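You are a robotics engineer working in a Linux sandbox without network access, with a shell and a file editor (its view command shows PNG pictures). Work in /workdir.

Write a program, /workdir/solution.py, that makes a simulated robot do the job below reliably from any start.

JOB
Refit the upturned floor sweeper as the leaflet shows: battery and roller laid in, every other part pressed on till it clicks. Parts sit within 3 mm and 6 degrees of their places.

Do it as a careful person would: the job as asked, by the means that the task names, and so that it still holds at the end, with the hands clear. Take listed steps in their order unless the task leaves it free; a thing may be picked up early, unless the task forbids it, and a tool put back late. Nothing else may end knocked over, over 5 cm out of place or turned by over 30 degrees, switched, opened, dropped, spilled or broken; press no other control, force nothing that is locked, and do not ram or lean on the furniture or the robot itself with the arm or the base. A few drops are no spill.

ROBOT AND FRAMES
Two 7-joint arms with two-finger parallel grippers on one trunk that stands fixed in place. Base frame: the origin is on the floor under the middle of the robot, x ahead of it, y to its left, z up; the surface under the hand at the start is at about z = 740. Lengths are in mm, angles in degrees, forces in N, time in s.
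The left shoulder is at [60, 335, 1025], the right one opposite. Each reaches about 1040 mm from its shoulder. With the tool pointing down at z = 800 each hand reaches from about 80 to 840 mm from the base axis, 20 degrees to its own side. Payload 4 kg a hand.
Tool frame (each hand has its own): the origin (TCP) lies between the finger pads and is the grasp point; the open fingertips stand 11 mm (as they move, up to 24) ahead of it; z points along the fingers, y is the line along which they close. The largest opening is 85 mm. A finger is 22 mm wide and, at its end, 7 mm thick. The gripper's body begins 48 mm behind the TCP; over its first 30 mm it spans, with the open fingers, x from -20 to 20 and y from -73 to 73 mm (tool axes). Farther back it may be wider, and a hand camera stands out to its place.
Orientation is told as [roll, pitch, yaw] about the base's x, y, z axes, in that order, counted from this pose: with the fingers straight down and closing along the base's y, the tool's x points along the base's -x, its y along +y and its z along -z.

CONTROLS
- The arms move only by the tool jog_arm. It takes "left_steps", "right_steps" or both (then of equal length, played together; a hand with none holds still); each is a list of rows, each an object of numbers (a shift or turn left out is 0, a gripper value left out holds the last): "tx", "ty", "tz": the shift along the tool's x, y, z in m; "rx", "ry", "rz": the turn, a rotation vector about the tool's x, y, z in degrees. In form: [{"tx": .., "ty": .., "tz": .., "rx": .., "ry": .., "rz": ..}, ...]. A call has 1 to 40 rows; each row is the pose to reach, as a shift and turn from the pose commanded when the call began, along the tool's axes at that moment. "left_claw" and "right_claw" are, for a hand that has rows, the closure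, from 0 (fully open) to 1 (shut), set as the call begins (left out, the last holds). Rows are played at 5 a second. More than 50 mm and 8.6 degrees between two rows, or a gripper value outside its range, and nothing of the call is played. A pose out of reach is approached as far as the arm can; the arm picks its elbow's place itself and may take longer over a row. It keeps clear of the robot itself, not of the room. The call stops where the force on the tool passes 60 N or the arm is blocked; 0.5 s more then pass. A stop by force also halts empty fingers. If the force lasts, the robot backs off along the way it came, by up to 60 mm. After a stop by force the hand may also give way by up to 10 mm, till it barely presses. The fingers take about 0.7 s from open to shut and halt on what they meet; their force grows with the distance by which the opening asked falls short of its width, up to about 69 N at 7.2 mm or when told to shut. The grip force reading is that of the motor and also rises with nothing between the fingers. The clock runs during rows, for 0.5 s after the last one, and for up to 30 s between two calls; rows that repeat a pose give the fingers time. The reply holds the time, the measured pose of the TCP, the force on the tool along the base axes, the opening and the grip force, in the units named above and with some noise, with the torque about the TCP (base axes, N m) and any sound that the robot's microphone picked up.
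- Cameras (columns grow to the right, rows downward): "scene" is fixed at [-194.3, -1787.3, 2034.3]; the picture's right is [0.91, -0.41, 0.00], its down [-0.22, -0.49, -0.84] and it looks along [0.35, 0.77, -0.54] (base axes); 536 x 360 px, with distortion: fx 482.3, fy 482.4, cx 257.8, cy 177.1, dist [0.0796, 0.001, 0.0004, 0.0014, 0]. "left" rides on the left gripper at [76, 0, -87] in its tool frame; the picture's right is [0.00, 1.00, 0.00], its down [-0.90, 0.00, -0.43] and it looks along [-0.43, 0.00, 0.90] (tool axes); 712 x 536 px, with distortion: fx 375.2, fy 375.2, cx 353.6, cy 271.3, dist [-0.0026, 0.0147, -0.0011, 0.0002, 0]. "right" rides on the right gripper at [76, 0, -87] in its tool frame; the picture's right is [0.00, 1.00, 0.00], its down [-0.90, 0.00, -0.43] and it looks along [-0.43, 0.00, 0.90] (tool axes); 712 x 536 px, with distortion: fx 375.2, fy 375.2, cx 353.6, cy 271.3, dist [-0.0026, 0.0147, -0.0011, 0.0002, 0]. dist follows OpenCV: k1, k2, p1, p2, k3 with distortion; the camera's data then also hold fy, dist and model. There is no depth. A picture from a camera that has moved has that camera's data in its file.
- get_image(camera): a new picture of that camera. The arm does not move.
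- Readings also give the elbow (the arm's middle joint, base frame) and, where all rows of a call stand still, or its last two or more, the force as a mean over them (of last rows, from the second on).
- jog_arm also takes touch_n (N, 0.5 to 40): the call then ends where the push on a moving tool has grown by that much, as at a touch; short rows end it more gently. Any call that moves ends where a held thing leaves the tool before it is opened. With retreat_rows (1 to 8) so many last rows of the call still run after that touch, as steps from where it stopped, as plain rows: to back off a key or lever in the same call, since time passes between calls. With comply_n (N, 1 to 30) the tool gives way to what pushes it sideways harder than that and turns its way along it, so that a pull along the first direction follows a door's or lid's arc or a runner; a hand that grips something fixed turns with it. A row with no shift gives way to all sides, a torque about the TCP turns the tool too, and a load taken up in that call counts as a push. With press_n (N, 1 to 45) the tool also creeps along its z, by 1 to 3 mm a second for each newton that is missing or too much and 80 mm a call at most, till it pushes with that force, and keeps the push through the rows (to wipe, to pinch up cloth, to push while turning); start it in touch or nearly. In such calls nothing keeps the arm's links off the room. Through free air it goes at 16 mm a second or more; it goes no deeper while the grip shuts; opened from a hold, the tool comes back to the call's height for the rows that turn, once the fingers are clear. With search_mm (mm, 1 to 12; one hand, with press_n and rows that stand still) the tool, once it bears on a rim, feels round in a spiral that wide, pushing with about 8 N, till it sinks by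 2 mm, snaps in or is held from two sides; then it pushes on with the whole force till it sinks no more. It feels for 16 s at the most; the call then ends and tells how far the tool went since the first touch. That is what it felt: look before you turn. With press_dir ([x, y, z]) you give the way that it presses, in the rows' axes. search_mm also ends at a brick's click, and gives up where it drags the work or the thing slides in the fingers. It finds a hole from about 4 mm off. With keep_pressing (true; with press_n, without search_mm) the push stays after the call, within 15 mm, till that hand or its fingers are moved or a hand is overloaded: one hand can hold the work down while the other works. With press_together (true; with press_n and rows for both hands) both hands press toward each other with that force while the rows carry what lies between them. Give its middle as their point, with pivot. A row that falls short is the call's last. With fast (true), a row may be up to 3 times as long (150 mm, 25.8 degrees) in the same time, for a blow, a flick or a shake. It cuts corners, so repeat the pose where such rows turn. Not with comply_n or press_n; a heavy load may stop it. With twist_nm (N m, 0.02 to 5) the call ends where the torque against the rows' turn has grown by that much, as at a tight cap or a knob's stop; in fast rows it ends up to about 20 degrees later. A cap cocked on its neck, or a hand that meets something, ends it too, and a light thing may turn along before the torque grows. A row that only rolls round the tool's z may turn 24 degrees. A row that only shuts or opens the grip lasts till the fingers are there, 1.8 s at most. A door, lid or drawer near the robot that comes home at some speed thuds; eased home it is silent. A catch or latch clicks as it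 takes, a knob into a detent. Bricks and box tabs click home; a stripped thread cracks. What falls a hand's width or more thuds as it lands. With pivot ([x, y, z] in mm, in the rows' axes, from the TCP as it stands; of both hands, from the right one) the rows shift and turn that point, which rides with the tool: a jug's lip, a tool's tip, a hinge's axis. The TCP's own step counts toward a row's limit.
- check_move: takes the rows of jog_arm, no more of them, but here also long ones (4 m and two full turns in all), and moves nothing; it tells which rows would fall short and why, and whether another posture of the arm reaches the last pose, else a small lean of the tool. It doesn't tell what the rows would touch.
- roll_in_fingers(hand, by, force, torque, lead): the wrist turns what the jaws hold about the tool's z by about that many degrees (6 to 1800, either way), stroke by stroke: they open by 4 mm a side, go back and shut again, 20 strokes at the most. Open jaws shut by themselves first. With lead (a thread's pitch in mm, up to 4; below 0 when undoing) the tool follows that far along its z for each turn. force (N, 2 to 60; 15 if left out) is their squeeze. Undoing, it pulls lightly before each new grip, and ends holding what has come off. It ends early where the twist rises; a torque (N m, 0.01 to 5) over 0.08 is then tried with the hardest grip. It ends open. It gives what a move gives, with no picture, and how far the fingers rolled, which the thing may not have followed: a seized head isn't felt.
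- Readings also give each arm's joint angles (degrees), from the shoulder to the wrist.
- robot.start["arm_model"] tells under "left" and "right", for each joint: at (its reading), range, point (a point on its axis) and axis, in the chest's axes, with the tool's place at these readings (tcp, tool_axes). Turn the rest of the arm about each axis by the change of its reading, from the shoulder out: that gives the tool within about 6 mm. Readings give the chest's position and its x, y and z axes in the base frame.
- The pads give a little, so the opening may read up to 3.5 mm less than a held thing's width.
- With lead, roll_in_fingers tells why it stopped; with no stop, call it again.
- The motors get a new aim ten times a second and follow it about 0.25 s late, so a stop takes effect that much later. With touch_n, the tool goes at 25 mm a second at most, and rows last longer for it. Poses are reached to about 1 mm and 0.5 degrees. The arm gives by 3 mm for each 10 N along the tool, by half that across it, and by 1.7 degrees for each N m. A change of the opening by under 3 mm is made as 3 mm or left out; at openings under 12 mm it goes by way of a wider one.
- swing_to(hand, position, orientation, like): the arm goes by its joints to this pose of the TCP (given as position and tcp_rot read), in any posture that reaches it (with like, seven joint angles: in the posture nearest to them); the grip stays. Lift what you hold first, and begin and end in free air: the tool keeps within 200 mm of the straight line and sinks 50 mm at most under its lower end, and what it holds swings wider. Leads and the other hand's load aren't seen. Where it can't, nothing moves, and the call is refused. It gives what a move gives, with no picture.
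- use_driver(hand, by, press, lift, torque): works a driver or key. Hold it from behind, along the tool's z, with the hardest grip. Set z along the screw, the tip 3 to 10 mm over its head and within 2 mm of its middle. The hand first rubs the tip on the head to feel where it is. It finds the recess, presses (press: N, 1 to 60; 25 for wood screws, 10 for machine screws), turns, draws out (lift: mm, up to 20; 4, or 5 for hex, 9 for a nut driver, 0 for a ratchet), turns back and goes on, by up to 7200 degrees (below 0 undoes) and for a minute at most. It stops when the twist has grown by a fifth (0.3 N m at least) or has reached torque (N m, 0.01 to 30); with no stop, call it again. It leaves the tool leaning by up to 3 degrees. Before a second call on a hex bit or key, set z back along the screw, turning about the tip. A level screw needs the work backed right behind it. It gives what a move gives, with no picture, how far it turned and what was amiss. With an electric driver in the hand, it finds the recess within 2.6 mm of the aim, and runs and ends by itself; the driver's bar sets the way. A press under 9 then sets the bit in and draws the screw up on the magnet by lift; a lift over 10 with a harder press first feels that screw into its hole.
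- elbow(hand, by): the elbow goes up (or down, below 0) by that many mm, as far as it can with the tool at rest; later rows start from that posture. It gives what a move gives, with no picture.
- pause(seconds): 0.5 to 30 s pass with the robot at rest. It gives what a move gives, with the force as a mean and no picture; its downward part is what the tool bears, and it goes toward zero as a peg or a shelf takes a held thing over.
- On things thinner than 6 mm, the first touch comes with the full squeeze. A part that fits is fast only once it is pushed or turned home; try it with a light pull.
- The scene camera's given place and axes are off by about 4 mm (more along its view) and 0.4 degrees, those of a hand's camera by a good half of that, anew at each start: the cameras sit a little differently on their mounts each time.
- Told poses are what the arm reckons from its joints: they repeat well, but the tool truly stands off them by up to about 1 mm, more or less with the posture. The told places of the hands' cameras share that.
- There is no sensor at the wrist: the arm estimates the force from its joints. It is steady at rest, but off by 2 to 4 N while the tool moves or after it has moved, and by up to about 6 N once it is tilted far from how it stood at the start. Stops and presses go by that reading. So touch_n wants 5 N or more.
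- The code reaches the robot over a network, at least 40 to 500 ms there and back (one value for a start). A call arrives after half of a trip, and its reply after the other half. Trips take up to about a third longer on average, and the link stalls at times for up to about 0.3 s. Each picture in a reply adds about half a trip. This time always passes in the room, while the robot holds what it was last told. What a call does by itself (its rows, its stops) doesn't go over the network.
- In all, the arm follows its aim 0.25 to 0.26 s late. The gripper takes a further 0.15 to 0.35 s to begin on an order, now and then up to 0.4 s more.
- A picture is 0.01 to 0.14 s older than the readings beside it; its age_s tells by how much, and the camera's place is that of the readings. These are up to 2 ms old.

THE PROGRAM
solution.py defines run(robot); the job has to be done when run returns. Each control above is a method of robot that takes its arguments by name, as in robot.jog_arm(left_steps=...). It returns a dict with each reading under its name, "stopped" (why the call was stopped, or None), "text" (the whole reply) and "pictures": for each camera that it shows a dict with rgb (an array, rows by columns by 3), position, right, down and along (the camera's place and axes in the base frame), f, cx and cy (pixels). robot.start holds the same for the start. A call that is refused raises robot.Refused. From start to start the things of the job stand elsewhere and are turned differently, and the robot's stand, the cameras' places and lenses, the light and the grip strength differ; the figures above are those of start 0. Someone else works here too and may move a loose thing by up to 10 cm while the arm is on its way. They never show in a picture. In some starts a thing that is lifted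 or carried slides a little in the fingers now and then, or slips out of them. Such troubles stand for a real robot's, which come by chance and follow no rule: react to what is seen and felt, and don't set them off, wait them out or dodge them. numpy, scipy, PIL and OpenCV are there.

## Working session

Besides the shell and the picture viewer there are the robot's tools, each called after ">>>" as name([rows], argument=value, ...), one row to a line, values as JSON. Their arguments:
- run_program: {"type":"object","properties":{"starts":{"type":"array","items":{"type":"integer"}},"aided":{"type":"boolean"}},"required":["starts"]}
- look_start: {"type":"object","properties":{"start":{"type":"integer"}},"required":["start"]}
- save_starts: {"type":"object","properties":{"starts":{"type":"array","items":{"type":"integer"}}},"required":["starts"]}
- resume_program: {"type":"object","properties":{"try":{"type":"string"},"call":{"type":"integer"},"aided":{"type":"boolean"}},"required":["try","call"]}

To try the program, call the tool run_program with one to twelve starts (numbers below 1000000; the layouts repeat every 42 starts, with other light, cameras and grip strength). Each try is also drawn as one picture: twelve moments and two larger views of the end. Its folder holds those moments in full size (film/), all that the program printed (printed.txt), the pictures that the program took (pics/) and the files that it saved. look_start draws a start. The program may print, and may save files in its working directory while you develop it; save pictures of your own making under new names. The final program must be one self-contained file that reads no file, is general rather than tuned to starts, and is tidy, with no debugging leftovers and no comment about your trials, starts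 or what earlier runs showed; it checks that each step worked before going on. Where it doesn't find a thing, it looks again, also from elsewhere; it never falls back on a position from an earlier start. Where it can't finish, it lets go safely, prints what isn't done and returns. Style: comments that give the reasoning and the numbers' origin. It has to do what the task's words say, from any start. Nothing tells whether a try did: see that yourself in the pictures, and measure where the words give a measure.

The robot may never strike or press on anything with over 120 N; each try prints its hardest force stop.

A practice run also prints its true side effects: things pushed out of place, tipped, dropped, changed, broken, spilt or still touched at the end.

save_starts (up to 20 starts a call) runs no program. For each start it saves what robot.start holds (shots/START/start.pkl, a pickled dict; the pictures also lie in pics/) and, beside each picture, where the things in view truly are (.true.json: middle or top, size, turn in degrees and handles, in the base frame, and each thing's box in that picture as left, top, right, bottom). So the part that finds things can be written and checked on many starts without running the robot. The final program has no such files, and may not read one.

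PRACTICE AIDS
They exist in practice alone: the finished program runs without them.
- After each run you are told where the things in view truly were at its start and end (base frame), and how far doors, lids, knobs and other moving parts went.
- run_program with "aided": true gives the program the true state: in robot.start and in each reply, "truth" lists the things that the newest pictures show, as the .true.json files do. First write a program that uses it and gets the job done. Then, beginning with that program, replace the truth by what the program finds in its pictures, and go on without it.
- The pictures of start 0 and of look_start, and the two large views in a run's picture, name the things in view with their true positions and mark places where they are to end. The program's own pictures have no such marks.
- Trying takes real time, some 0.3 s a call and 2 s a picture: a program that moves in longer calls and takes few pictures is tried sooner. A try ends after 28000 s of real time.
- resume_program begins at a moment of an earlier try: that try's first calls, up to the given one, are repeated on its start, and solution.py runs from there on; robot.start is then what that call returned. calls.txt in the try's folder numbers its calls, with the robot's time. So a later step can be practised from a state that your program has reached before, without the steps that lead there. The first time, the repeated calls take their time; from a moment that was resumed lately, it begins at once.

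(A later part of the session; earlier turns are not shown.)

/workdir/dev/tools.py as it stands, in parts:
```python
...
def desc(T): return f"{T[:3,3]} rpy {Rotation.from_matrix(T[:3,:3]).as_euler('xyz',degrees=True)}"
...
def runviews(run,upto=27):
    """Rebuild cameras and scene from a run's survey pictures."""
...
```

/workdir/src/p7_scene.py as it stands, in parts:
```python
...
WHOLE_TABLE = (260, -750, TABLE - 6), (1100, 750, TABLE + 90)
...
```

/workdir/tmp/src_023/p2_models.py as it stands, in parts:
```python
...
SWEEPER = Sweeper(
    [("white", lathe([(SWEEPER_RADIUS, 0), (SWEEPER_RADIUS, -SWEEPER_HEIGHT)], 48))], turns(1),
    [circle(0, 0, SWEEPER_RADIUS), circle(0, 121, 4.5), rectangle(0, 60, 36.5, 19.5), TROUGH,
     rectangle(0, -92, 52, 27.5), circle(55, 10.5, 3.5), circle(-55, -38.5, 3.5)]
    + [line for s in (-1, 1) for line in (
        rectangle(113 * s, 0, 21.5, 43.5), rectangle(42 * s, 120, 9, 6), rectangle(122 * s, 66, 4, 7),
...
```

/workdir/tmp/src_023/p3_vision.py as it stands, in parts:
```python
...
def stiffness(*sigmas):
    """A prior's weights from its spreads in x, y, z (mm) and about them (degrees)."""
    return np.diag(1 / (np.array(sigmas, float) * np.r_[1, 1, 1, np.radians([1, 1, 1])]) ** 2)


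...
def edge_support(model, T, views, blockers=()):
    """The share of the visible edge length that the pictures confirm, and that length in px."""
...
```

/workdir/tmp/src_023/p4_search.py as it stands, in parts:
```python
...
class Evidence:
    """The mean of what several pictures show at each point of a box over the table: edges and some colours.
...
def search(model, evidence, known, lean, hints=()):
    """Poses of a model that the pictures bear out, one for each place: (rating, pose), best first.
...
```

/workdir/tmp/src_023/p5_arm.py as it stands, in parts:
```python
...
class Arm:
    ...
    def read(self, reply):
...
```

```bash
cd /workdir && cat src/p8_job.py
```

```text
# ----------------------------------------------------------------------------
# The job.
# ----------------------------------------------------------------------------
# Where the left hand takes pictures of the table, as x, y and yaw; the right hand mirrors it.
SURVEY = [(610, 300, 15), (560, 450, 90), (560, 130, 90), (520, 60, 180), (540, 150, 270), (540, 330, 180)]
SECOND_SURVEY = [(700, 330, 180), (660, 520, 140), (620, 150, 150), (420, 560, 60), (380, 250, 0), (400, 30, 20)]
SURVEY_HEIGHT = 1040  # the fingers stay above the leaflet, the tallest thing there


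def grip_prior(tool, T, width):
    """How firmly a held part is expected to stay as it was gripped: it slides and turns between the pads."""
    axes, pads = tool[:3, :3].T, apply(tool, (fingertip(width) - 5) * Z) - T[:3, 3]
    to_pads = np.block([[axes, axes @ np.cross(pads, np.eye(3))], [np.zeros((3, 3)), axes]])
    return to_pads.T @ stiffness(2, 0.7, 1.5, 2, 3, 2) @ to_pads


class Job:
    def __init__(self, robot):
        self.robot, self.scene = robot, Scene()
        self.arms = [Arm(robot, side) for side in ("left", "right")]

    # Moving about ---------------------------------------------------------
    def move(self, arm, path, **options):
        """Play a path to its end; False if a touch that was asked for ended it."""
        width, feeling = arm.width, {"touch_n", "press_n"} & set(options)
        arrived = arm.jog(path, **options)
        if not (arrived or feeling or arm.reply["stopped"]) and apart(arm.tool, path[-1])[0] < 30:
            arrived = arm.jog(straight(arm.tool, path[-1], 10) + path[-1:], **options)  # the arm was only late
        if arm.held:
            thing = arm.held
            thing.pose = arm.tool @ arm.hold
            if arm.width < width - 3 or "left the tool" in str(arm.reply["stopped"]):
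                arm.held = None
                raise Lost(f"the {thing.part.name} slipped out of the fingers")
        if not (arrived or feeling):
            raise Trouble(f"the {arm.side} arm did not get through: {arm.reply['stopped']}")
        return arrived

    def headroom(self, arm, tools, terrain):
        """How far the hand and what it holds could sink at each pose, keeping a safe distance for travel."""
        ends, rest = hand_cloud(round(arm.width))
        gaps = [clearance(tools, ends, terrain, 12) - 10, clearance(tools, rest, terrain, 20) - 15]
        if arm.held:
            gaps.append(clearance(tools, np.float32(apply(arm.hold, arm.held.model.points)), terrain, 12) - 10)
        return np.min(gaps, 0)

    def raised(self, arm, tool):
        """The pose, lifted as far as travel needs."""
        return shift(z=-min(0, self.headroom(arm, tool[None], Terrain(self.scene.solids(arm.held)))[0])) @ tool

    def lifted(self, arm, path, terrain):
        """A path raised in one arch over what lies under it. A held part stays low, so that a slip does no harm."""
        tools = np.array([arm.tool] + path)
        floor = tools[:, 2, 3] - self.headroom(arm, tools, terrain)
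        if not arm.held:  # the empty hand passes over any part, even one that has been moved
            lowest = (tools[:, 2, :3] @ np.vstack(hand_cloud(round(arm.width))).T).min(1)
            floor = np.maximum(floor, TABLE + 100 - lowest)
        floor = np.minimum(np.maximum.accumulate(floor), np.maximum.accumulate(floor[::-1])[::-1])
        steps_off = abs(np.arange(len(tools)) - np.arange(len(tools))[:, None])
        tools[:, 2, 3] = np.maximum(tools[:, 2, 3], (floor - 25 * (steps_off - 1).clip(0)).max(1))
        return tools

    def travel(self, arm, goal):
        """Go to the goal by a way that is short and low, and keeps the joints off their limits."""
        if arm.tangled():
            self.untangle(arm)
        terrain = Terrain(self.scene.solids(arm.held))
        tools = min((self.lifted(arm, path, terrain) for path in arm.ways_to(goal)),
                    key=lambda tools: len(tools) / 4 + tools[:, 2, 3].max() / 10 - min(15, arm.posture(tools[1:])[0].min()))
        self.move(arm, straight(arm.tool, tools[0], 25) + list(tools[1:]) + straight(tools[-1], goal, 25) + [goal])

    def untangle(self, arm):
        """Bring an arm back to its usual posture, high over everything. Where it can't, it has to work as it is."""
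        note("UNTANGLE", arm.joints)  # DEV
        back = unit((arm.shoulder - arm.tool[:3, 3]) * (1, 1, 0)) * (np.linalg.norm(arm.shoulder - arm.tool[:3, 3]) > 650)
        arm.jog(straight(arm.tool, shift(*100 * back + (1100 - arm.tool[2, 3]) * Z) @ arm.tool))
        try:
            arm.swing(self.rest(arm))
        except Trouble:  # a swing that turns the tool less is more easily found
            arm.jog(straight(arm.tool, arm.upright(arm.tool)))
            with suppress(Trouble):
                arm.swing(arm.upright(arm.tool))

    def rest(self, arm):
        return shift(380, 480 * arm.sign, 1080) @ turn(Z, 90 * arm.sign) @ DOWN

    def parked(self, arm):
        return apart(arm.tool, self.rest(arm))[0] < 30

    def park(self, arm):
        if not self.parked(arm):
            self.travel(arm, self.rest(arm))

    def other(self, arm):
        return self.arms[arm is self.arms[0]]

    def use(self, arm):
        self.park(self.other(arm))

    # Looking --------------------------------------------------------------
    def tour(self, stations):
        """Pictures of the whole table, by one hand after the other."""
        views = []
        for arm in self.arms:
            self.use(arm)
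            for x, y, yaw in stations:
                self.travel(arm, shift(x, arm.sign * y, SURVEY_HEIGHT) @ turn(Z, arm.sign * yaw) @ DOWN)
                views.append(arm.look())
        return views

    def survey(self):
        views = [View(self.robot.start["pictures"][arm.side], arm.camera, arm.width) for arm in self.arms]
        for stations in SURVEY, SECOND_SURVEY:
            views += self.tour(stations)
            if self.scene.calibrate(views):
                self.scene.review(views, WHOLE_TABLE, on_sweeper=False)
                if all(thing.pose is not None for thing in self.scene.things):
                    break
        if self.scene.mat is None:
            raise Trouble("the sweeper was not found")

    def look_around(self, point, start_yaw):
        """Review the table around a point, from three sides."""
        point, views = np.r_[point[:2], TABLE + 40], []
        arm = self.arms[int(point[1] < 0)]
        self.use(arm)
        outward = unit((point - arm.shoulder) * (1, 1, 0))
        for yaw in start_yaw + np.array([0, 120, 240]):
            # 40 mm aside and 190 mm back puts the point in the middle of the picture. Far off, the tool has to lean.
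            tools = np.array([self.raised(arm, shift(*point) @ lean(slope * outward - Z) @ turn(-Z, arm.sign * yaw) @ shift(40, 0, -190))
                              for slope in (0, 0.2, -0.2, 0.4, 0.7, 1.1)])
            for tool in tools[arm.posture(tools)[0] > 5][:1]:
                self.travel(arm, tool)
                views.append(arm.look())
        self.scene.review(views, (point - (240, 240, 46), point + (240, 240, 98)), on_sweeper=True)

    def look_for(self, thing):
        """Find a part again: around its last place, all over the table, and on the sweeper."""
        last, thing.pose = thing.pose, None
        if last is not None:
            self.look_around(last[:3, 3], 40)
        for stations in SURVEY, SECOND_SURVEY:
            if thing.pose is None:
                self.scene.review(self.tour(stations), WHOLE_TABLE, on_sweeper=False)
            if thing.pose is None:
                self.look_around(self.scene.sweeper.pose[:3, 3], 40 + 60 * (stations is SURVEY))
        return thing.pose is not None

    def find_sweeper(self, arm, views):
        """The sweeper has been moved: find it in these pictures, and in one from higher up if need be."""
        scene = self.scene
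        for rise in 60, 0:
            held = [(arm.held.model, view.tool @ arm.hold) for view in views if arm.held and view.camera is arm.camera]
            middle = scene.sweeper.pose[:3, 3]
            for rated, T in search(SWEEPER, Evidence(views, SWEEPER.colours, middle - (280, 280, 76), middle + (280, 280, 20), held), held, 0)[:1]:
                note("found sweeper", rated, T)  # DEV
                if rated > SURE + 0.1:
                    scene.sweeper.pose = T
                    return
            if rise:
                self.move(arm, straight(arm.tool, shift(z=rise) @ arm.tool, 20))
                views.append(arm.look())
        raise Trouble("the sweeper is not where it was")

    def watch(self, arm, thing):
        """Set the other hand's camera to see the thing from the side: one picture hardly tells depth and tilt."""
        helper, model = self.other(arm), thing.model
        middle, hand = apply(thing.pose, model.middle), hand_solid(round(arm.width))
        tools = np.array([shift(*middle) @ turn(Z, bearing) @ turn(Y, slant) @ DOWN @ turn(Z, yaw) @ shift(55, 0, -210)
                          for slant in (25, 40, 55) for bearing in range(0, 360, 20) for yaw in range(0, 360, 45)])
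        margin, roll = helper.posture(tools)
        wrists = tools[:, :3, 3] - helper.hand * tools[:, :3, 2] - apply(arm.tool, -arm.hand * Z)
        index = np.flatnonzero((margin > 15) & (helper.sign * wrists[:, 1] > 180))
        index = index[self.headroom(helper, tools[index], Terrain(self.scene.solids())) > 10]
        own_sight, points = middle - (arm.tool @ arm.camera.mount)[:3, 3], apply(thing.pose, model.patches[::5])
        worth = {}
        for k in index:
            eye = (tools[k] @ helper.camera.mount)[:3, 3]
            shown = 1 - hand.hides(apply(inv(arm.tool), points), apply(inv(arm.tool), eye), 1.5).mean()
            # Past 55 degrees from above, the marks on the sweeper's floor get too flat to measure.
            # A sight along the line on which the fingers close shows best how far the part has slid between them.
            worth[k] = (shown + np.sin(np.radians(angle(middle - eye, own_sight))) - abs(angle(eye - middle, Z) - 50) / 50
                        + 0.8 * min(abs(unit(middle - eye) @ arm.tool[:3, 1]), 0.6)
                        + min(margin[k], 35) / 100 - abs(roll[k] - helper.roll) / 1000)
        for k in sorted(worth, key=worth.get, reverse=True):
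            if hand.distance(apply(inv(arm.tool) @ tools[k], np.vstack(hand_cloud(OPENING)))).min() > 50:
                self.travel(helper, tools[k])
                return

    def look_at_sweeper(self, arm):
        """This hand's picture, the other's if that is not parked, and the sweeper's pose in them (None if it had moved)."""
        views, helper = [arm.look()], self.other(arm)
        if not self.parked(helper):
            views.append(helper.look())
            views[1].hands.append((hand_solid(round(arm.width)), arm.tool))
        sweeper = self.scene.refit_sweeper(views)
        if sweeper is None:
            self.find_sweeper(arm, views)
        return views, sweeper

    # Handling a part ------------------------------------------------------
    def pick(self, thing, seat):
        """Take the part on the first leg of its way to the seat. Returns the arm and that leg's goal."""
        scene, part = self.scene, thing.part
        terrain = Terrain(scene.solids(thing))
        arm, grip, width, goal = route(part, thing.pose, scene.sweeper.pose @ seat, scene.spots(thing), self.arms, terrain, thing.failed)
        note("route", part.name, arm.side, width, thing.pose @ grip @ DOWN, goal)  # DEV
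        self.use(arm)
        self.travel(arm, self.raised(arm, shift(z=15) @ thing.pose @ grip @ shift(z=-35)))
        as_planned = scene.refit(thing, [arm.look()], [thing.pose])
        tool = thing.pose @ grip
        if not as_planned or arm.posture(tool[None])[0][0] < 0:
            raise Trouble(f"the {part.name} lies otherwise than planned")
        opening = max(min(OPENING, width + 2 * gap) for gap in (GAP, 7, 10)
                      if gap == GAP or room(tool[None], width + 2 * gap, terrain)[0] >= 0)
        before = tool @ shift(z=-30)
        self.move(arm, straight(arm.tool, before, 15) + [before] * 3, width=opening)
        self.move(arm, straight(arm.tool, tool, 5) + [tool], touch_n=10)
        thing.failed.append((grip, width))
        if apart(arm.tool, tool)[0] > 3:
            raise Lost(f"the fingers met something on their way to the {part.name}")
        self.move(arm, [arm.tool], width=0)
        if not -4.5 < arm.width - width < 2.5:  # the pads give by up to 3.5 mm
            self.move(arm, [arm.tool], width=opening)
            raise Lost(f"the fingers did not close on the {part.name} as planned")
        thing.failed.pop()
        arm.held, arm.hold, thing.presses = thing, inv(grip), 0
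        arm.sounds.clear()
        return arm, goal

    def let_go(self, arm):
        """Open the fingers a little and draw them back."""
        arm.held = None
        self.move(arm, [arm.tool], width=min(OPENING, arm.width + 2 * GAP + 1))
        self.withdraw(arm)

    def withdraw(self, arm):
        """Draw the empty fingers back, and open them fully."""
        back = arm.tool @ shift(z=-35)
        if not arm.jog(straight(arm.tool, back, 12)):  # after a push, the first rows only take that push off
            self.move(arm, straight(arm.tool, back, 12))
        up = shift(z=20) @ arm.tool
        self.move(arm, straight(arm.tool, up, 12) + [up] * 3, width=OPENING)

    def refit_held(self, arm, views):
        """Measure how the part sits in the fingers. It may have slid or swung between the pads."""
        model, expected = arm.held.model, arm.tool @ arm.hold
        pads = arm.tool @ shift(z=fingertip(arm.width) - 5)
        slides = [np.eye(4), shift(4), shift(-4), shift(z=4), shift(z=9), turn(Y, 8), turn(Y, -8), turn(Y, 18), turn(Y, -18)]
        starts = [pads @ slide @ inv(pads) @ expected for slide in slides]
        if model is BRUSH:  # its round hub can also roll between them
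            starts += [expected @ turn(Z, yaw) for yaw in (-24, -12, 12, 24)]
        fits = [fit(model, T, views, grip_prior(arm.tool, T, arm.width), reaches=reaches)
                for T, reaches in [(expected, FINE)] + [(T, WIDE) for T in starts]]
        supports = np.array([edge_support(model, T, views)[0] for T in fits])
        T = fits[np.argmax(supports > supports.max() - 0.02)]  # among equals, the one that has slid least
        if model is ROLLER:  # only its end blocks show its roll, so a change has to explain 20 px more of their edges
            rolled = [nearest_twin(model, other, expected) for other in arm.held.part.lookalikes(T)]
            fits = [fit(model, other, views, grip_prior(arm.tool, other, arm.width), FINE)
                    for other in rolled if apart(other, expected)[1] < 27]
            T = max([T] + fits, key=lambda other: merit(model, other, views, []) + 20 * (other is T))
        note("held", supports[0], supports.max(), offset(arm.hold, inv(arm.tool) @ T) * (1, 1, 1, 57.3, 57.3, 57.3))  # DEV
        record("held", name=arm.held.part.name, expected=expected, T=T, views=views, width=arm.width)  # DEV
        if supports.max() < SURE - 0.08:
            raise Lost(f"the {arm.held.part.name} does not sit in the fingers as thought")
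        arm.hold, arm.held.pose = inv(arm.tool) @ T, T

    def handiest(self, arm, goals):
        """Of these poses of the held part and their twins, the one that the arm reaches best."""
        goals = np.vstack([goal @ arm.held.part.twins for goal in goals])
        tools = goals @ inv(arm.hold)
        costs = strain(tools, arm.width, [arm], Terrain(self.scene.solids(arm.held)))[0].clip(0, 100)
        way = np.linalg.norm(tools[:, :3, 3] - arm.tool[:3, 3], axis=1) / 300 + abs(arm.posture(tools)[1] - arm.roll) / 200
        return goals[(costs + way).argmin()]

    def set_down(self, arm, goals):
        """Set the held part down on the mat, in one of these poses."""
        if not goals:
            raise Trouble(f"the mat has no room for the {arm.held.part.name}")
        goal = self.handiest(arm, goals)
        self.travel(arm, self.raised(arm, shift(z=10) @ goal @ inv(arm.hold)))
        self.lower(arm, shift(z=-4) @ goal)
        self.let_go(arm)

    def line_up(self, arm, place):
        """Bring the held part just over a place in the sweeper's frame. Returns that place's pose, as last seen."""
        scene, thing = self.scene, arm.held
        over = shift(z=4 - apply(place, thing.model.corners)[:, 2].min()) @ place
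        for _ in range(5):
            if apart(thing.pose, scene.sweeper.pose @ over)[0] > 25:
                self.use(arm)
                self.travel(arm, self.raised(arm, shift(z=6) @ scene.sweeper.pose @ over @ inv(arm.hold)))
            if self.parked(self.other(arm)):
                self.watch(arm, thing)
            views, sweeper = self.look_at_sweeper(arm)
            if sweeper is None:
                continue
            self.refit_held(arm, views)
            record("goal", goal=sweeper @ place)  # DEV
            error = offset(thing.pose, sweeper @ over)
            note("error", error * (1, 1, 1, 57.3, 57.3, 57.3))  # DEV
            tool = sweeper @ over @ inv(arm.hold)
            self.move(arm, straight(arm.tool, tool, 5) + [tool])
            if np.linalg.norm(error[:2]) < 2.5 and np.linalg.norm(error[3:]) < 0.04:
                break
        else:
            raise Trouble(f"the {thing.part.name} could not be lined up")
        for _ in range(4):  # the joints stick, so that a move ends up to 1 mm off
            miss = offset(thing.pose, sweeper @ over)[:3] * (1, 1, 0)
            note("miss", miss)  # DEV
            if np.linalg.norm(miss) < 0.6:
                break
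            self.move(arm, [shift(*0.6 * miss) @ arm.tool] * 2)
        return sweeper @ place

    def lower(self, arm, goal):
        """Lower the held part straight down to its goal. Returns how far over it the part has stopped."""
        end = shift(z=goal[2, 3] - arm.held.pose[2, 3]) @ arm.tool
        self.move(arm, straight(arm.tool, end, 3) + [end], touch_n=8)
        note("down", offset(arm.held.pose, goal)[:3])  # DEV
        return arm.held.pose[2, 3] - goal[2, 3]

    def press(self, arm, force, further=0, **options):
        """Push straight down, then ease off: the arm is a spring, and would go on pushing."""
        self.move(arm, [arm.tool] * 8, press_n=force, press_dir=-Z, **options)
        if further and "snap" not in arm.sounds:
            arm.jog([shift(z=-further) @ arm.tool] * 4)
        self.move(arm, [arm.tool] * 5, press_n=4, press_dir=-Z)

    def corner_in(self, arm, seat):
        """Start the roller in its trough, which leaves its end blocks only 0.5 mm all round and has no chamfer.

        Tipped both ways, it enters with one corner and 1.3 mm more to spare. That corner is pushed
        against the end wall, then the whole edge against the side wall, and the walls guide the rest.
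        """
        corner = np.array([-79, -14, -8])
        level = shift(*seat[:3, 3]) @ turn(Z, heading(seat[:3, 0])) @ shift(z=16)  # its blocks' feet level with the rim
        path = [arm.tool]
        for x, y, z, pitch, roll in ((1.3, 1.3, 3, 2.5, 8), (1.3, 1.3, -2.3, 2.5, 8), (-1.3, 1.3, -2.3, 2.5, 8), (-1.3, 1.3, -2.3, 0, 8),
                                     (-0.5, -1.3, -2.3, 0, 8), (-0.5, -1.3, -2.8, 0, 0), (0, 0, -2.8, 0, 0)):
            tipped = level @ shift(*corner + (x, y, z)) @ turn(Y, -pitch) @ turn(X, roll) @ shift(*-corner) @ inv(level)
            tool = tipped @ shift(*(level - seat)[:3, 3]) @ seat @ inv(arm.hold)
            path += between(path[-1], tool, wrap(spin(tool) - spin(path[-1])), 3)[:-1] + [tool] * 3
        self.move(arm, path[1:])

    def lay_in(self, arm, seat, drop):
        """Put the held part into its seat and let go. Pressed in the grip, it would slide or roll between the pads."""
        thing, sweeper = arm.held, self.scene.sweeper
        place = inv(sweeper.pose) @ self.handiest(arm, [sweeper.pose @ shift(z=drop) @ seat])
        inside = max(3.5, thing.model.peg / 2)  # a catch holds a part up by under 3.3 mm, a rim by 4 or more
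        for attempt in range(3):
            goal = self.line_up(arm, place)
            above = arm.tool
            if thing.model is ROLLER:
                self.corner_in(arm, shift(z=-drop) @ goal)
            if self.lower(arm, goal) > inside and attempt and thing.model is not ROLLER:
                self.press(arm, 10, search_mm=4)
                note("searched", offset(thing.pose, goal)[:3])  # DEV
            if thing.pose[2, 3] - goal[2, 3] < inside:
                break
            for _ in range(2):  # the first move only takes the push off
                self.move(arm, straight(arm.tool, shift(*(above - arm.tool)[2, 3] * Z) @ arm.tool, 5))
        else:
            raise Trouble(f"the {thing.part.name} did not go in")
        self.let_go(arm)
        self.inspect(arm, thing, shift(z=-drop) @ place)

    def press_home(self, thing, seat):
        """Press a part that stands in its seat with the shut fingertips."""
        scene = self.scene
        tops = apply(scene.sweeper.pose @ seat, thing.part.twins[:2, :3, :3] @ thing.part.push)
        tools = np.array([shift(*top + 10 * Z) @ lean(slope * unit(top * (1, 1, 0)) - Z) @ turn(Z, yaw) @ shift(z=-fingertip(0))
                          for top in tops for slope in (0, 0.2, 0.4) for yaw in range(0, 360, 30)])
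        ways = [[np.dot(apart(arm.tool, tool), (1 / 500, 1 / 300)) for tool in tools] for arm in self.arms]
        costs = strain(tools, 0, self.arms, Terrain(scene.solids())) + ways
        if not np.isfinite(costs.min()):
            raise Trouble(f"no hand reaches the {thing.part.name} to press it")
        which, index = np.unravel_index(costs.argmin(), costs.shape)
        arm, tool = self.arms[which], inv(scene.sweeper.pose) @ tools[index]
        self.use(arm)
        self.travel(arm, self.raised(arm, shift(z=20) @ tools[index]))
        if self.look_at_sweeper(arm)[1] is None:
            raise Lost("the sweeper has been moved")
        tool = scene.sweeper.pose @ tool
        self.move(arm, straight(arm.tool, tool, 5) + [tool], width=0)
        arm.sounds.clear()
        if self.move(arm, straight(arm.tool, shift(z=-18) @ arm.tool, 3), touch_n=8):
            raise Lost(f"the fingertips did not meet the {thing.part.name}")
        # 45 N is the most that press_n gives; 7 mm further add about 9 N for a stiff catch.
        self.press(arm, 45, further=7)
        thing.presses += 1
        self.withdraw(arm)
        if "snap" not in arm.sounds:
            self.watch(arm, thing)
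        self.inspect(arm, thing, seat)

    def inspect(self, arm, thing, seat):
        """Measure a part that has just been let go over its seat. A click tells that it is level and right down."""
        thing.clicked |= "snap" in arm.sounds
        views, sweeper = self.look_at_sweeper(arm)
        self.park(self.other(arm))
        if sweeper is None:
            raise Lost("the sweeper has been moved")
        self.scene.refit(thing, views, [sweeper @ seat] + [thing.pose] * (not thing.clicked))
        record("inspect", name=thing.part.name, expected=sweeper @ seat, T=thing.pose, views=views, width=arm.width)  # DEV
        thing.pose = self.scene.sweeper.pose @ inv(sweeper) @ thing.pose

    def advance(self, thing, seat):
        """One leg of a part's way: pick it up, then set it down turned or put it into its seat."""
        arm, goal = self.pick(thing, seat)
        drop = (inv(self.scene.sweeper.pose) @ goal - seat)[:3, 3]
        if np.linalg.norm(drop) < 20:
            self.lay_in(arm, seat, drop[2])
        else:
            self.set_down(arm, [goal])

    def free_hands(self):
        """After a mishap: set a part that is still held down on the mat, and draw the fingers back."""
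        for arm in self.arms:
            if arm.held:
                self.use(arm)
                self.set_down(arm, placings(arm.held.model, [arm.held.pose[2, :3]], self.scene.spots(arm.held)))
            elif arm.width < OPENING - 2:
                self.let_go(arm)

    def fit_in(self, thing):
        """Bring one part into its seat, starting over whenever something goes wrong."""
        scene, part = self.scene, thing.part
        lost = thing.pose is None
        for _ in range(20):
            try:
                self.free_hands()
                if lost and not self.look_for(thing):
                    break
                lost = False
                seat = min(scene.free_seats(part), key=lambda seat: apart(scene.sweeper.pose @ seat, thing.pose)[0])
                error = part.error(thing.pose, scene.sweeper.pose @ seat)
                note("state", part.name, error, thing.clicked)  # DEV
                # A catch holds its part a little high and askew, but a turn stays once it has clicked.
                stands_in = (error < ((3, 6, 12, 3.5) if part.push else (2.5, 2.5, 5, 5))).all()
                if thing.clicked or (stands_in and (not part.push or thing.presses == 3)):
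                    thing.seat = seat
                    if part.push and not thing.clicked:
                        print(f"Not sure: the {part.name} is in its place, but was not heard to click.")
                    elif max(error[:2]) > 3 or max(error[2:]) > 6:
                        print(f"Not sure: the {part.name} has clicked, but seems to sit askew.")
                    return
                if stands_in:
                    self.press_home(thing, seat)
                else:
                    self.advance(thing, seat)
            except Trouble as trouble:
                note("TROUBLE", trouble)  # DEV
                lost = lost or isinstance(trouble, Lost) or any(arm.held for arm in self.arms)
        raise Trouble(f"the {part.name} " + ("was not found" if thing.pose is None else "would not go into its place"))

    def give_up(self):
        """Leave everything at rest and the hands clear, as far as they still move."""
        with suppress(Trouble):
            self.free_hands()
        for arm in self.arms:
            with suppress(Trouble):
                if arm.held:  # with no way to a free spot, it is set down where it is
                    self.lower(arm, shift(z=TABLE - arm.held.pose[2, 3]) @ arm.held.pose)
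                    self.let_go(arm)
                self.park(arm)

    def run(self):
        try:
            self.survey()
            for thing in self.scene.parts:
                self.fit_in(thing)
            for arm in self.arms:
                self.park(arm)
        except Trouble as trouble:
            self.give_up()
            left = [thing.part.name for thing in self.scene.parts if thing.seat is None]
            print(f"Not done: {trouble}. Still to be fitted: {', '.join(left) or 'nothing'}.")


def run(robot):
    robot = Logged(robot)  # DEV
    Job(robot).run()
```

```bash
cd /workdir && cat src/p4_search.py; cat dev/t49.py; cat dev/tools.py
```

```text
# ----------------------------------------------------------------------------
# The table's relief, and the search for a thing on it in any pose.
# ----------------------------------------------------------------------------
def disk(radius):
    return cv2.getStructuringElement(cv2.MORPH_ELLIPSE, (2 * radius + 1,) * 2)


class Terrain:
    """The height of the table and of the given things on it, on a 1 mm grid."""

    CORNER, SHAPE = np.array([100, -900]), (1100, 1800)

    def __init__(self, things=()):
        self.height = np.full(self.SHAPE, TABLE, np.float32)
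        self.grown = {}
        for model, T in sorted(things, key=lambda thing: thing[0] is not SWEEPER):
            for hull in model.hulls:
                self.add(ConvexHull(apply(T, hull.points[hull.vertices])))
            for outline, depth in WELLS if model is SWEEPER else ():
                corners = 16 * (apply(T, outline)[:, :2] - self.CORNER)[:, ::-1]
                cv2.fillPoly(self.height, [corners.round().astype(np.int32)], T[2, 3] - depth, shift=4)

    def add(self, hull):
        low = (hull.min_bound[:2] - self.CORNER).astype(int).clip(0, self.SHAPE)
        high = (hull.max_bound[:2] - self.CORNER + 2).astype(int).clip(0, self.SHAPE)
        if (high <= low).any():
            return
        x, y = np.ogrid[low[0]:high[0], low[1]:high[1]]
        inside = np.zeros(high - low, np.uint8)
        outline = cv2.convexHull((16 * (hull.points[:, :2] - self.CORNER - low))[:, ::-1].round().astype(np.int32))
        cv2.fillConvexPoly(inside, outline, 1, shift=4)
        top = np.full(high - low, hull.max_bound[2])
        for a, b, c, d in np.unique(hull.equations[hull.equations[:, 2] > 0.1].round(4), axis=0):
            top = np.minimum(top, -(a * (x + self.CORNER[0]) + b * (y + self.CORNER[1]) + d) / c)
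        patch = self.height[low[0]:high[0], low[1]:high[1]]
        np.maximum(patch, top, out=patch, where=inside > 0)

    def under(self, points, radius=0):
        """The greatest height within the radius of each point; the least, for a radius below 0."""
        if radius not in self.grown:
            self.grown[radius] = (cv2.dilate if radius > 0 else cv2.erode)(self.height, disk(abs(radius)))
        x, y = ((points[..., k] - (self.CORNER[k] - 0.5)).astype(int).clip(0, self.SHAPE[k] - 1) for k in (0, 1))
        return self.grown[radius][x, y]


SPREAD, PIXELS = 1.4, 420  # a plan view reaches 54 degrees from straight down, at 2.5 mm a pixel from 380 mm


def resized(image, count):
    return cv2.resize(np.float32(image), (count, count), interpolation=cv2.INTER_AREA if count < len(image) else cv2.INTER_LINEAR)


def plan_view(view, colours, blockers):
    """A picture's features as a camera in its place would see them looking straight down.

    The channels are a weight and, times that, the edges' strength as a vector at twice
    their direction's angle, and the chances of the colours. What shows a blocker has no weight.
    """
    slants = ((np.arange(140) + 0.5) / 70 - 1) * SPREAD
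    rays = np.dstack([*np.meshgrid(slants, slants, indexing="ij"), -np.ones((140, 140))])
    points = view.frame[:3, 3] + (view.frame[2, 3] - TABLE) * rays.reshape(-1, 3)
    if view.plan is None:
        rgb = sample(view.rgb, resized(view.pixels(points).reshape(140, 140, 2), 2 * PIXELS))
        slopes, brightness = slopes_of(rgb)
        doubled = -sum((slopes[..., 3 + k] + 1j * slopes[..., k]) ** 2 for k in range(3))
        contrast = (np.sqrt(abs(doubled)) - 1.5 * view.grain).clip(0) / brightness
        edges = doubled / (abs(doubled) + 1e-12) * contrast / (contrast + 0.02)
        view.plan = packed(np.dstack([resized(edges.real, PIXELS), resized(edges.imag, PIXELS),
                                      colour_chances(resized(rgb, PIXELS), view.camera.white)]), np.int8)
    seen = cv2.erode(view.sees(points, blockers).reshape(140, 140).astype(np.uint8), disk(1))
    weight = resized(seen / (rays ** 2).sum(2) ** 2, PIXELS)[..., None]  # slanting sights count less
    return np.dstack([weight, view.plan[..., [0, 1] + [2 + COLOURS.index(colour) for colour in colours]] * (weight / 127)])


class Evidence:
    """The mean of what several pictures show at each point of a box over the table: edges and some colours.

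    Where a surface really is, the pictures agree; above and below it they blur each other.
    """

    STEP = np.float32([3, 3, 6])

    def __init__(self, views, colours, low, high, blockers=()):
        self.views, self.low = views, np.float32(low)
        self.shape = ((np.array(high) - low) / self.STEP).astype(int) + 1
        self.means = np.zeros((self.shape[2], *self.shape[:2], 3 + len(colours)), np.float32)  # as plan_view's channels
        for view in views:
            plan, eye = plan_view(view, colours, blockers), view.frame[:3, 3]
            for layer, z in zip(self.means, low[2] + self.STEP[2] * np.arange(self.shape[2])):
                scale = PIXELS / 2 / SPREAD / max(eye[2] - z, 20)
                x, y = (self.low[:2] - eye[:2]) * scale + PIXELS / 2 - 0.5
                layer += cv2.warpAffine(plan, np.array([[self.STEP[1] * scale, 0, y], [0, self.STEP[0] * scale, x]]),
                                        layer.shape[1::-1], flags=cv2.INTER_LINEAR | cv2.WARP_INVERSE_MAP)
        self.means /= self.means[..., :1] + 0.2

    def patch(self):
        """The points of the table that have the first colour, and how far it stretches around each."""
        bare = self.means[round((TABLE - self.low[2]) / self.STEP[2]), ..., 3] > 0.4
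        bare = cv2.morphologyEx(np.uint8(bare), cv2.MORPH_CLOSE, disk(2))
        around = cv2.distanceTransform(np.pad(bare, 1), cv2.DIST_L2, 3)[1:-1, 1:-1] * self.STEP[0]
        return np.c_[np.argwhere(bare) * self.STEP[:2] + self.low[:2], np.zeros(bare.sum())], around[bare > 0]

    def cells(self, points):
        """Where the channels of each point begin in the flattened means."""
        x, y, z = (((points[..., k] - self.low[k]) / self.STEP[k] + 0.5).astype(np.int32).clip(0, self.shape[k] - 1)
                   for k in range(3))
        return ((z * self.shape[0] + x) * self.shape[1] + y) * self.means.shape[3]


class Template:
    """What a model in one attitude looks like from above: edges, colours, and a rim without them."""

    def __init__(self, model, attitude, ceiling):
        self.frame = attitude @ shift(*-model.middle)
        self.foot = apply(self.frame, model.corners)[:, 2].min()
        eye = 1e5 * attitude[2, :3]
        count = int(np.clip(model.radius / 2, 35, 90))

        def some(index, points):
            index = index[apply(self.frame, points[index])[:, 2] < self.foot + ceiling]
            return RANDOM.choice(index, count, replace=len(index) < count)

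        edges = model.seen_edges(eye)
        steps = model.steps @ attitude[:3, :3].T
        edges = some(edges[abs(unit(steps[edges])[:, 2]) < 0.95], model.points)
        patches = some(model.seen_patches(eye), model.patches)
        rim = np.repeat(model.points[edges], 12, 0)
        rim += 6 * unit(RANDOM.normal(size=rim.shape) * (1, 1, 0)) @ attitude[:3, :3]
        rim = rim[some(np.flatnonzero(~model.hides(rim - eye / 300, eye, 4.0)), rim)]
        nearest = np.linalg.norm(rim[:, None] - model.patches[patches], axis=2).argmin(1)
        self.points = np.float32(apply(self.frame, np.vstack([model.points[edges], model.patches[patches], rim])))
        self.turns = np.exp(-2j * np.arctan2(steps[edges, 1], steps[edges, 0])).astype(np.complex64)
        colours = np.array([3 + model.colours.index(colour) for colour in model.patch_colours[patches]])
        self.colours, self.count = np.r_[colours, colours[nearest]], count

    def poses(self, states):
        """A state is a place, a lean (a rotation vector about x and y) and a yaw."""
        lean, yaw = (np.float32(Rotation.from_rotvec(states[:, 3:] * axes).as_matrix()) for axes in (X + Y, Z))
        return lean @ yaw, np.float32(states[:, :3])

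    def scores(self, states, evidence):
        if len(states) > 3000:  # in batches, to spare memory
            return np.r_[self.scores(states[:3000], evidence), self.scores(states[3000:], evidence)]
        rotations, places = self.poses(states)
        cells = evidence.cells((rotations.reshape(-1, 3) @ self.points.T).reshape(len(states), 3, -1).swapaxes(1, 2)
                               + places[:, None])
        edges = evidence.means.take(cells[:, :self.count] + 1) + 1j * evidence.means.take(cells[:, :self.count] + 2)
        colours = evidence.means.take(cells[:, self.count:] + self.colours)
        return (2 * (edges @ self.turns * np.exp(-2j * states[:, 5])).real + colours @ np.repeat([1.0, -0.6], self.count)) / self.count


def guesses(model, attitude, evidence, terrain, lean):
    """Likely poses of a model near one attitude, bred from random ones: (score, pose) pairs."""
    template = Template(model, attitude, evidence.shape[2] * evidence.STEP[2] - 10)
    count = 20000
    states = RANDOM.normal(size=(count, 6)) * (0, 0, 3, lean, lean, 0)
    states[:, 5] = RANDOM.uniform(-np.pi, np.pi, count)
    # Each first guess lays one of the model's patches on a spot that stands out in the model's main colour.
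    chance = evidence.means[..., np.bincount(template.colours).argmax()].max(0).astype(float)
    chance = (chance - cv2.blur(chance, (int(model.radius) + 10,) * 2)).clip(0.01) ** 3
    spots = np.transpose(np.unravel_index(RANDOM.choice(chance.size, count, p=chance.ravel() / chance.sum()), chance.shape))
    spots = evidence.low[:2] + spots * evidence.STEP[:2]
    patches = template.points[template.count + RANDOM.integers(template.count, size=count)]
    states[:, :2] = spots - np.einsum("nij,nj->ni", template.poses(states)[0], patches)[:, :2]
    ground = np.where(RANDOM.random(count) < 0.5, terrain.under(states, 12), terrain.under(spots))
    in_hole = RANDOM.integers(2, size=count) * (attitude[2, 2] > 0.99)
    states[:, 2] += ground - template.foot - model.peg * in_hole
    twist = min(8 / model.radius, 0.3)
    for size in (1.0, 0.8, 0.6, 0.4, 0.3, 0.2, None):
        scores = template.scores(states, evidence)
        order = np.argsort(-scores)[:4000]
        # Only the best of each place and yaw lives on, which keeps the guesses varied.
        niches = np.round(states[order][:, [0, 1, 5]] / (30, 30, 0.5)) @ (1, 1e2, 1e4)
        order = order[np.sort(np.unique(niches, return_index=True)[1])[:120 if size else 12]]
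        states = states[order]
        if size:
            children = np.repeat(states, 24, 0)
            children += size * RANDOM.normal(size=children.shape) * (6, 6, 5, *[twist * (lean > 0)] * 2, twist)
            states = np.vstack([states, children])
    return [(score, pose(place, rotation) @ template.frame)
            for score, rotation, place in zip(scores[order], *template.poses(states))]


def attitudes(model):
    """Ways a model may lie: a cube's 26 directions up, faces first, less twins and towers."""
    ups = []
    for up in sorted(itertools.product((0, 1, -1), repeat=3), key=lambda v: np.abs(v).sum())[1:]:
        low = np.ptp(model.corners @ unit(up)) < 110
        if low and all(angle(twin[:3, :3] @ up, other) > 20 for twin in model.twins for other in ups):
            ups.append(up)
    return [swing(up, Z) for up in ups]


def nearest_twin(model, T, goal):
    return min((T @ twin for twin in model.twins), key=lambda twin: apart(twin, goal)[1])


def alike(model, A, B, limit):
    """Whether two poses of a model are within the limit of each other, in mm and in degrees."""
    turned = np.einsum("ij,kij->k", A[:3, :3].T @ B[:3, :3], np.array(model.twins)[:, :3, :3]).max()  # 1 + 2 cos
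    return np.linalg.norm((A - B)[:3, 3]) < limit and turned > 1 + 2 * np.cos(np.radians(limit))


def closest_views(views, point, blockers, count=5):
    seeing = [view for view in views if view.sees(point[None], blockers)[0]]
    return sorted(seeing, key=lambda view: np.linalg.norm(view.frame[:3, 3] - point))[:count]


def rests(model, T, terrain, slack):
    """Whether a model touches the ground without sinking into it. Its pegs may stand in holes."""
    points = apply(T, model.patches)
    sunk = (terrain.under(points, -slack) - points[:, 2]).max() - model.peg * (T[2, 2] > 0.95)
    return sunk < slack and (points[:, 2] - terrain.under(points, slack)).min() < slack


SURE, CERTAIN = 0.5, 0.7  # true poses rate 0.55 to 0.9, wrong ones mostly under 0.45


def rating(model, T, views, blockers):
    """How well the pictures bear a pose out, from 0 to 1."""
    return 0.75 * edge_support(model, T, views, blockers)[0] + 0.25 * colour_support(model, T, views, blockers)


def merit(model, T, views, blockers):
    """Among rival poses at one place, the true one explains the most edge length."""
    share, length = edge_support(model, T, views, blockers)
    return (share - 0.5) * length


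def levelled(model, T):
    """The pose set flat on the table."""
    return shift(*T[:2, 3], TABLE - model.corners[:, 2].min()) @ turn(Z, heading(T[:3, 0]))


def settled(model, T, terrain):
    """Poses that lie flat on the ground, if T is within 16 degrees of that: on the pegs' ends, or with them in holes."""
    up, middle = np.round(0.52 * T[2, :3]), apply(T, model.middle)
    if not up.any():
        return []
    T = shift(*middle) @ swing(T[:3, :3] @ up, Z) @ shift(*-middle) @ T
    points = apply(T, np.vstack([model.corners, model.patches]))
    gap = (points[:, 2] - terrain.under(points, -3)).min()
    return [shift(z=-gap - depth) @ T for depth in {0, model.peg * (up[2] > 0)}]


def resting_fit(model, starts, views, known, terrain, tumbles):
    """The best pose at rest that fits from the starts give, as a list of no or one (rating, pose) pair.

    While it is in doubt, it is tumbled at random and fitted again: guesses hardly tell how a small thing lies.
    """
    best, most, rated, flats = None, -np.inf, 0, []
    for k in range(len(starts) + tumbles):
        if k < len(starts):
            T = starts[k]
        elif best is None or not 0.2 < rated < CERTAIN:
            break
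        else:
            T = nudged(best @ shift(*model.middle), np.r_[0, 0, 0, RANDOM.normal(size=3) * 12 / model.radius]) @ shift(*-model.middle)
        T = fit(model, T, views, stiffness(10, 10, 5, 8, 8, 10), blockers=known)
        new = [flat for flat in settled(model, T, terrain) if not any(alike(model, flat, other, 3) for other in flats)]
        flats += new
        for T in [T] + [fit(model, flat, views, FLAT, blockers=known) for flat in new]:
            if rests(model, T, terrain, 4) and (worth := merit(model, T, views, known)) > most:
                best, most, rated = T, worth, rating(model, T, views, known)
    return [] if best is None else [(rated, best)]


def search(model, evidence, known, lean, hints=()):
    """Poses of a model that the pictures bear out, one for each place: (rating, pose), best first.

    Hints are poses to try besides the search's own guesses.
    """
    terrain = Terrain(known)
    ranked = sorted((guess for way in (attitudes(model) if lean else [np.eye(4)])
                     for guess in guesses(model, way, evidence, terrain, lean)), key=lambda guess: -guess[0])
    places = {}
    for T in [*hints, *(T for _, T in ranked)]:
        T = T if lean else levelled(model, T)
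        if rests(model, T, terrain, 9):
            spot = apply(T, model.middle)
            spot = next((p for p in places if np.linalg.norm(spot - p) < max(25, 0.7 * model.radius)), tuple(spot))
            if not any(alike(model, T, other, 12) for other in places.setdefault(spot, [])):
                places[spot].append(T)
    found = []
    for spot, rivals in list(places.items())[:10]:
        if lean:
            found += resting_fit(model, rivals[:8], closest_views(evidence.views, spot + 5 * Z, known), known, terrain, 30 * (len(found) < 2))
        else:
            T = max((fit(model, T, evidence.views, FLAT, blockers=known) for T in rivals[:8]),
                    key=lambda T: merit(model, T, evidence.views, known))
            found.append((rating(model, T, evidence.views, known), levelled(model, T)))
        if found and found[-1][0] > CERTAIN:
            break
    return sorted(found, key=lambda pair: -pair[0])
# joint against per-camera calibration
exec(open('/workdir/dev/tools.py').read())
import re
P=stiffness(30, 30, 0.5, 0.2, 0.2, 10)
for d in sorted(glob.glob('/workdir/runs/02[2-5]*'))[int(sys.argv[1])::2]:
    run=d.split('/')[-1]
    V,sc,tr,sv=runviews(run); T0=sc.sweeper.pose; cams=list(dict.fromkeys(v.camera for v in sv))
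    own=[[v for v in sv if v.camera is c] for c in cams]
    def close():
        out=[]
        for kind,n,k in recs(run):
            if kind=='held' and k['name'] in('battery','battery cover') :
                for x in k['views']:
                    v=V[x['n']]; T=fit(SWEEPER,T0,[v],stiffness(10,10,3,0.5,0.5,5),reaches=WIDE+ROUGH); out.append(np.abs(T[:3,3]-Ts[cams.index(v.camera)][:3,3]))
        return np.mean(out,0) if out else None
    Ts=[T0,T0]; a=[round(float(edge_support(SWEEPER,T0,o)[0]),2) for o in own]; c0=close()
    Ts=[levelled(SWEEPER,calibrate(SWEEPER,T0,o,P)) for o in own]
    b=[round(float(edge_support(SWEEPER,T,o)[0]),2) for T,o in zip(Ts,own)]
    print(run[4:],a,b,(Ts[0]-Ts[1])[:2,3].round(1),round(heading(Ts[0][:3,0])-heading(Ts[1][:3,0]),2),c0.round(1),close().round(1),flush=True)
import glob,pickle,time,sys,json
for _f in sorted(glob.glob('/workdir/src/p*.py')): exec(compile(open(_f).read(),_f,'exec'))
np.set_printoptions(precision=2,suppress=True,linewidth=160)
def tool_of(d,h): return pose(d[h+'_position'],Rotation.from_euler('xyz',d[h+'_tcp_rot'],degrees=True).as_matrix())@DOWN
STARTS=(2,3,5,7,10,13,14,17,22,27,29,30)
def survey(s,keep=None):
    d=pickle.load(open(f'/workdir/runs/010_start{s}/survey.pkl','rb'))
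    cams={h:Camera(p,t) for h,p,t,w,_ in d[:2]}
    V=[View(p,cams[h],w) for i,(h,p,t,w,_) in enumerate(d) if keep is None or i in keep]
    truth={(x['name'],tuple(x['centre'])):x for e in d for x in (e[4] or [])}
    return V,list(truth.values()),cams
def desc(T): return f"{T[:3,3]} rpy {Rotation.from_matrix(T[:3,:3]).as_euler('xyz',degrees=True)}"
def overlay(model,T,v,blockers=(),size=420,gamma=.7,pad=1.1,match=True):
    c=v.pixels(apply(T,model.middle[None]))[0]; dist=np.linalg.norm(apply(T,model.middle)-v.frame[:3,3])
    r=model.radius*pad*v.focal[0]/dist+6; k=size/2/r
    A=np.array([[k,0,size/2-k*c[0]],[0,k,size/2-k*c[1]]])
    im=cv2.warpAffine((255*(v.rgb[...,::-1]/255)**gamma).astype(np.uint8),A,(size,size),flags=cv2.INTER_CUBIC)
    for o in outlines(model,T,[v],blockers):
        o.match(T,2.5); px=v.pixels(apply(T,o.points))*k+A[:,2]
        for p,s,g in zip(px,o.strength,o.gap):
            col=(0,255,0) if s>.4 and abs(g)<.7 else (0,220,255) if s>.4 and abs(g)<1.5 else (0,0,255)
            cv2.circle(im,tuple(int(x) for x in p*16),16,col,-1,cv2.LINE_AA,4)
    return im
def grid(ims,cols,out='/workdir/tmp/a.png'):
    ims=list(ims)
    while len(ims)%cols: ims.append(ims[0]*0)
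    cv2.imwrite(out,np.vstack([np.hstack(ims[i:i+cols]) for i in range(0,len(ims),cols)]))
def note(*a): pass

class FakeRobot:
    pass
def runviews(run,upto=27):
    """Rebuild cameras and scene from a run's survey pictures."""
    import re,os
    s=int(run.split('start')[1])%42
    lines=open(f'/workdir/runs/{run}/log.txt').read().splitlines()
    widths={};w={'l':85,'r':85};tools={};last={}
    for l in lines:
        m=re.match(r'(\d+) (\w+) (\w) ',l)
        if not m: continue
        k=re.search(r' p=(\[.*?\]) r=(\[.*?\]) .* w=([\d.]+)',l)
        if k: w[m[3]]=float(k[3]); last[m[3]]=pose(eval(k[1]),Rotation.from_euler('xyz',eval(k[2]),degrees=True).as_matrix())@DOWN
        if m[2]=='get_image': widths[int(m[1])]=w[m[3]]; tools[int(m[1])]=last.get(m[3])
    cams={};V={};truth={}
    st=pickle.load(open(f'/workdir/runs/{run}/start.pkl','rb')) if os.path.exists(f'/workdir/runs/{run}/start.pkl') else pickle.load(open(f'/workdir/shots/{s}/start.pkl','rb'))
    for h in('left','right'): cams[h]=Camera(st['pictures'][h],tool_of(st,h))
    for n in widths:
        side,p,tr=pickle.load(open(f'/workdir/runs/{run}/v{n}.pkl','rb'))
        V[n]=View(p,cams[side],widths[n]); truth[n]=tr
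    sc=Scene(); sv=[View(st['pictures'][h],cams[h],85) for h in cams]+[v for n,v in V.items() if n<upto]
    sc.calibrate(sv)
    return V,sc,truth,sv
def record(*a,**k): pass
def recs(run): return pickle.load(open(f'/workdir/runs/{run}/rec.pkl','rb'))
def rpy(p,r): return pose(p,Rotation.from_euler('xyz',r,degrees=True).as_matrix())
def rviews(run,k):
    """Views of a record, as they were in the run."""
    st=pickle.load(open(f'/workdir/runs/{run}/start.pkl','rb')); out=[]
    for i,d in enumerate(k['views']):
        side,p,tr=pickle.load(open(f'/workdir/runs/{run}/v{d["n"]}.pkl','rb'))
        cam=Camera(st['pictures'][side],tool_of(st,side)); cam.error=d['error']; cam.white=d['white']
        v=View(p,cam,k['width'] if i==0 else 85); v.move(d['told']@inv(v.told)); v.truth=tr; v.n=d['n']
        if i: v.hands.append((hand_solid(round(k['width'])),out[0].tool))
        out.append(v)
    return out
MODELS={p.name:p.model for p in PARTS}
TRUE={'battery':'battery pack','roller':'brush roller'}
def truth_of(v,name,T):
    c=[t for t in v.truth or [] if t['name']==TRUE.get(name,name)]
    return min(c,key=lambda t:np.linalg.norm(t['centre']-T[:3,3])) if c else None
```

```bash
cd /workdir && cp -r src tmp/src_025 && ls runs | tr '\n' ' ' | tail -c 900; cat > dev/t50.py <<'E'
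exec(open('/workdir/dev/tools.py').read())
P=stiffness(30, 30, 0.5, 0.2, 0.2, 10)
for run in sys.argv[1:]:
    V,sc,tr,sv=runviews(run); T0=sc.sweeper.pose
    t=[x for n in tr for x in (tr[n] or []) if 'sweeper' in x['name']][0]
    print(run,desc(T0),t['centre'],t.get('turn'),edge_support(SWEEPER,T0,sv), len(sv))
    for _ in range(2):
        t0=time.time()
        f=search(SWEEPER,Evidence(sv,SWEEPER.colours,*WHOLE_TABLE),[],0)
        print([ (round(r,2),desc(T)) for r,T in f[:2]],time.time()-t0)
E
OMP_NUM_THREADS=1 python dev/t50.py $(ls runs | grep -E '02[2-5]_start(70|88|109)$')
```

```text
14_start2 014_start3 014_start5 015_start3 016_start0 016_start1 016_start10 016_start2 016_start3 016_start5 017_start3 018_start46 018_start48 018_start49 018_start50 018_start51 018_start55 018_start56 018_start59 018_start64 018_start69 018_start71 018_start72 019_start46 019_start48 019_start49 019_start50 019_start51 019_start55 019_start56 019_start64 020_start56 021_start46 022_start53 022_start54 022_start57 022_start58 022_start60 022_start61 022_start62 022_start63 023_start62 023_start65 023_start66 023_start67 023_start68 023_start70 023_start73 023_start84 023_start85 023_start86 024_start87 024_start88 024_start89 024_start90 024_start91 024_start92 024_start93 024_start94 024_start95 024_start96 024_start97 024_start98 025_start100 025_start101 025_start102 025_start103 025_start104 025_start105 025_start106 025_start107 025_start108 025_start109 025_start110 025_start99 023_start70 [569.1 -25.8 810. ] rpy [  0.     0.   -87.87] [569.0, -26.0, 775.0] None (np.float64(0.8346538914191883), np.float64(25563.437434296535)) 14
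[(np.float64(0.81), '[569.1 -25.8 810. ] rpy [  0.     0.   -87.87]')] 2.978990077972412
[(np.float64(0.81), '[569.1 -25.8 810. ] rpy [  0.     0.   -87.87]')] 2.866928815841675
024_start88 [512.01   2.74 810.  ] rpy [ 0.    0.   88.07] [513.0, 3.0, 775.0] None (np.float64(0.44940748887879267), np.float64(26403.593982488954)) 14
[(np.float64(0.83), '[512.     2.75 810.  ] rpy [  0.     0.   -91.94]')] 2.9973862171173096
[(np.float64(0.83), '[512.     2.75 810.  ] rpy [  0.     0.   -91.94]')] 2.904141664505005
025_start109 [535.57 -30.47 810.  ] rpy [  0.     0.   -89.97] [535.0, -30.0, 775.0] None (np.float64(0.841317388044952), np.float64(25843.257811391053)) 14
[(np.float64(0.81), '[535.58 -30.47 810.  ] rpy [  0.     0.   -89.97]')] 2.7993297576904297
[(np.float64(0.81), '[535.58 -30.47 810.  ] rpy [  0.     0.   -89.99]')] 2.946315050125122
```

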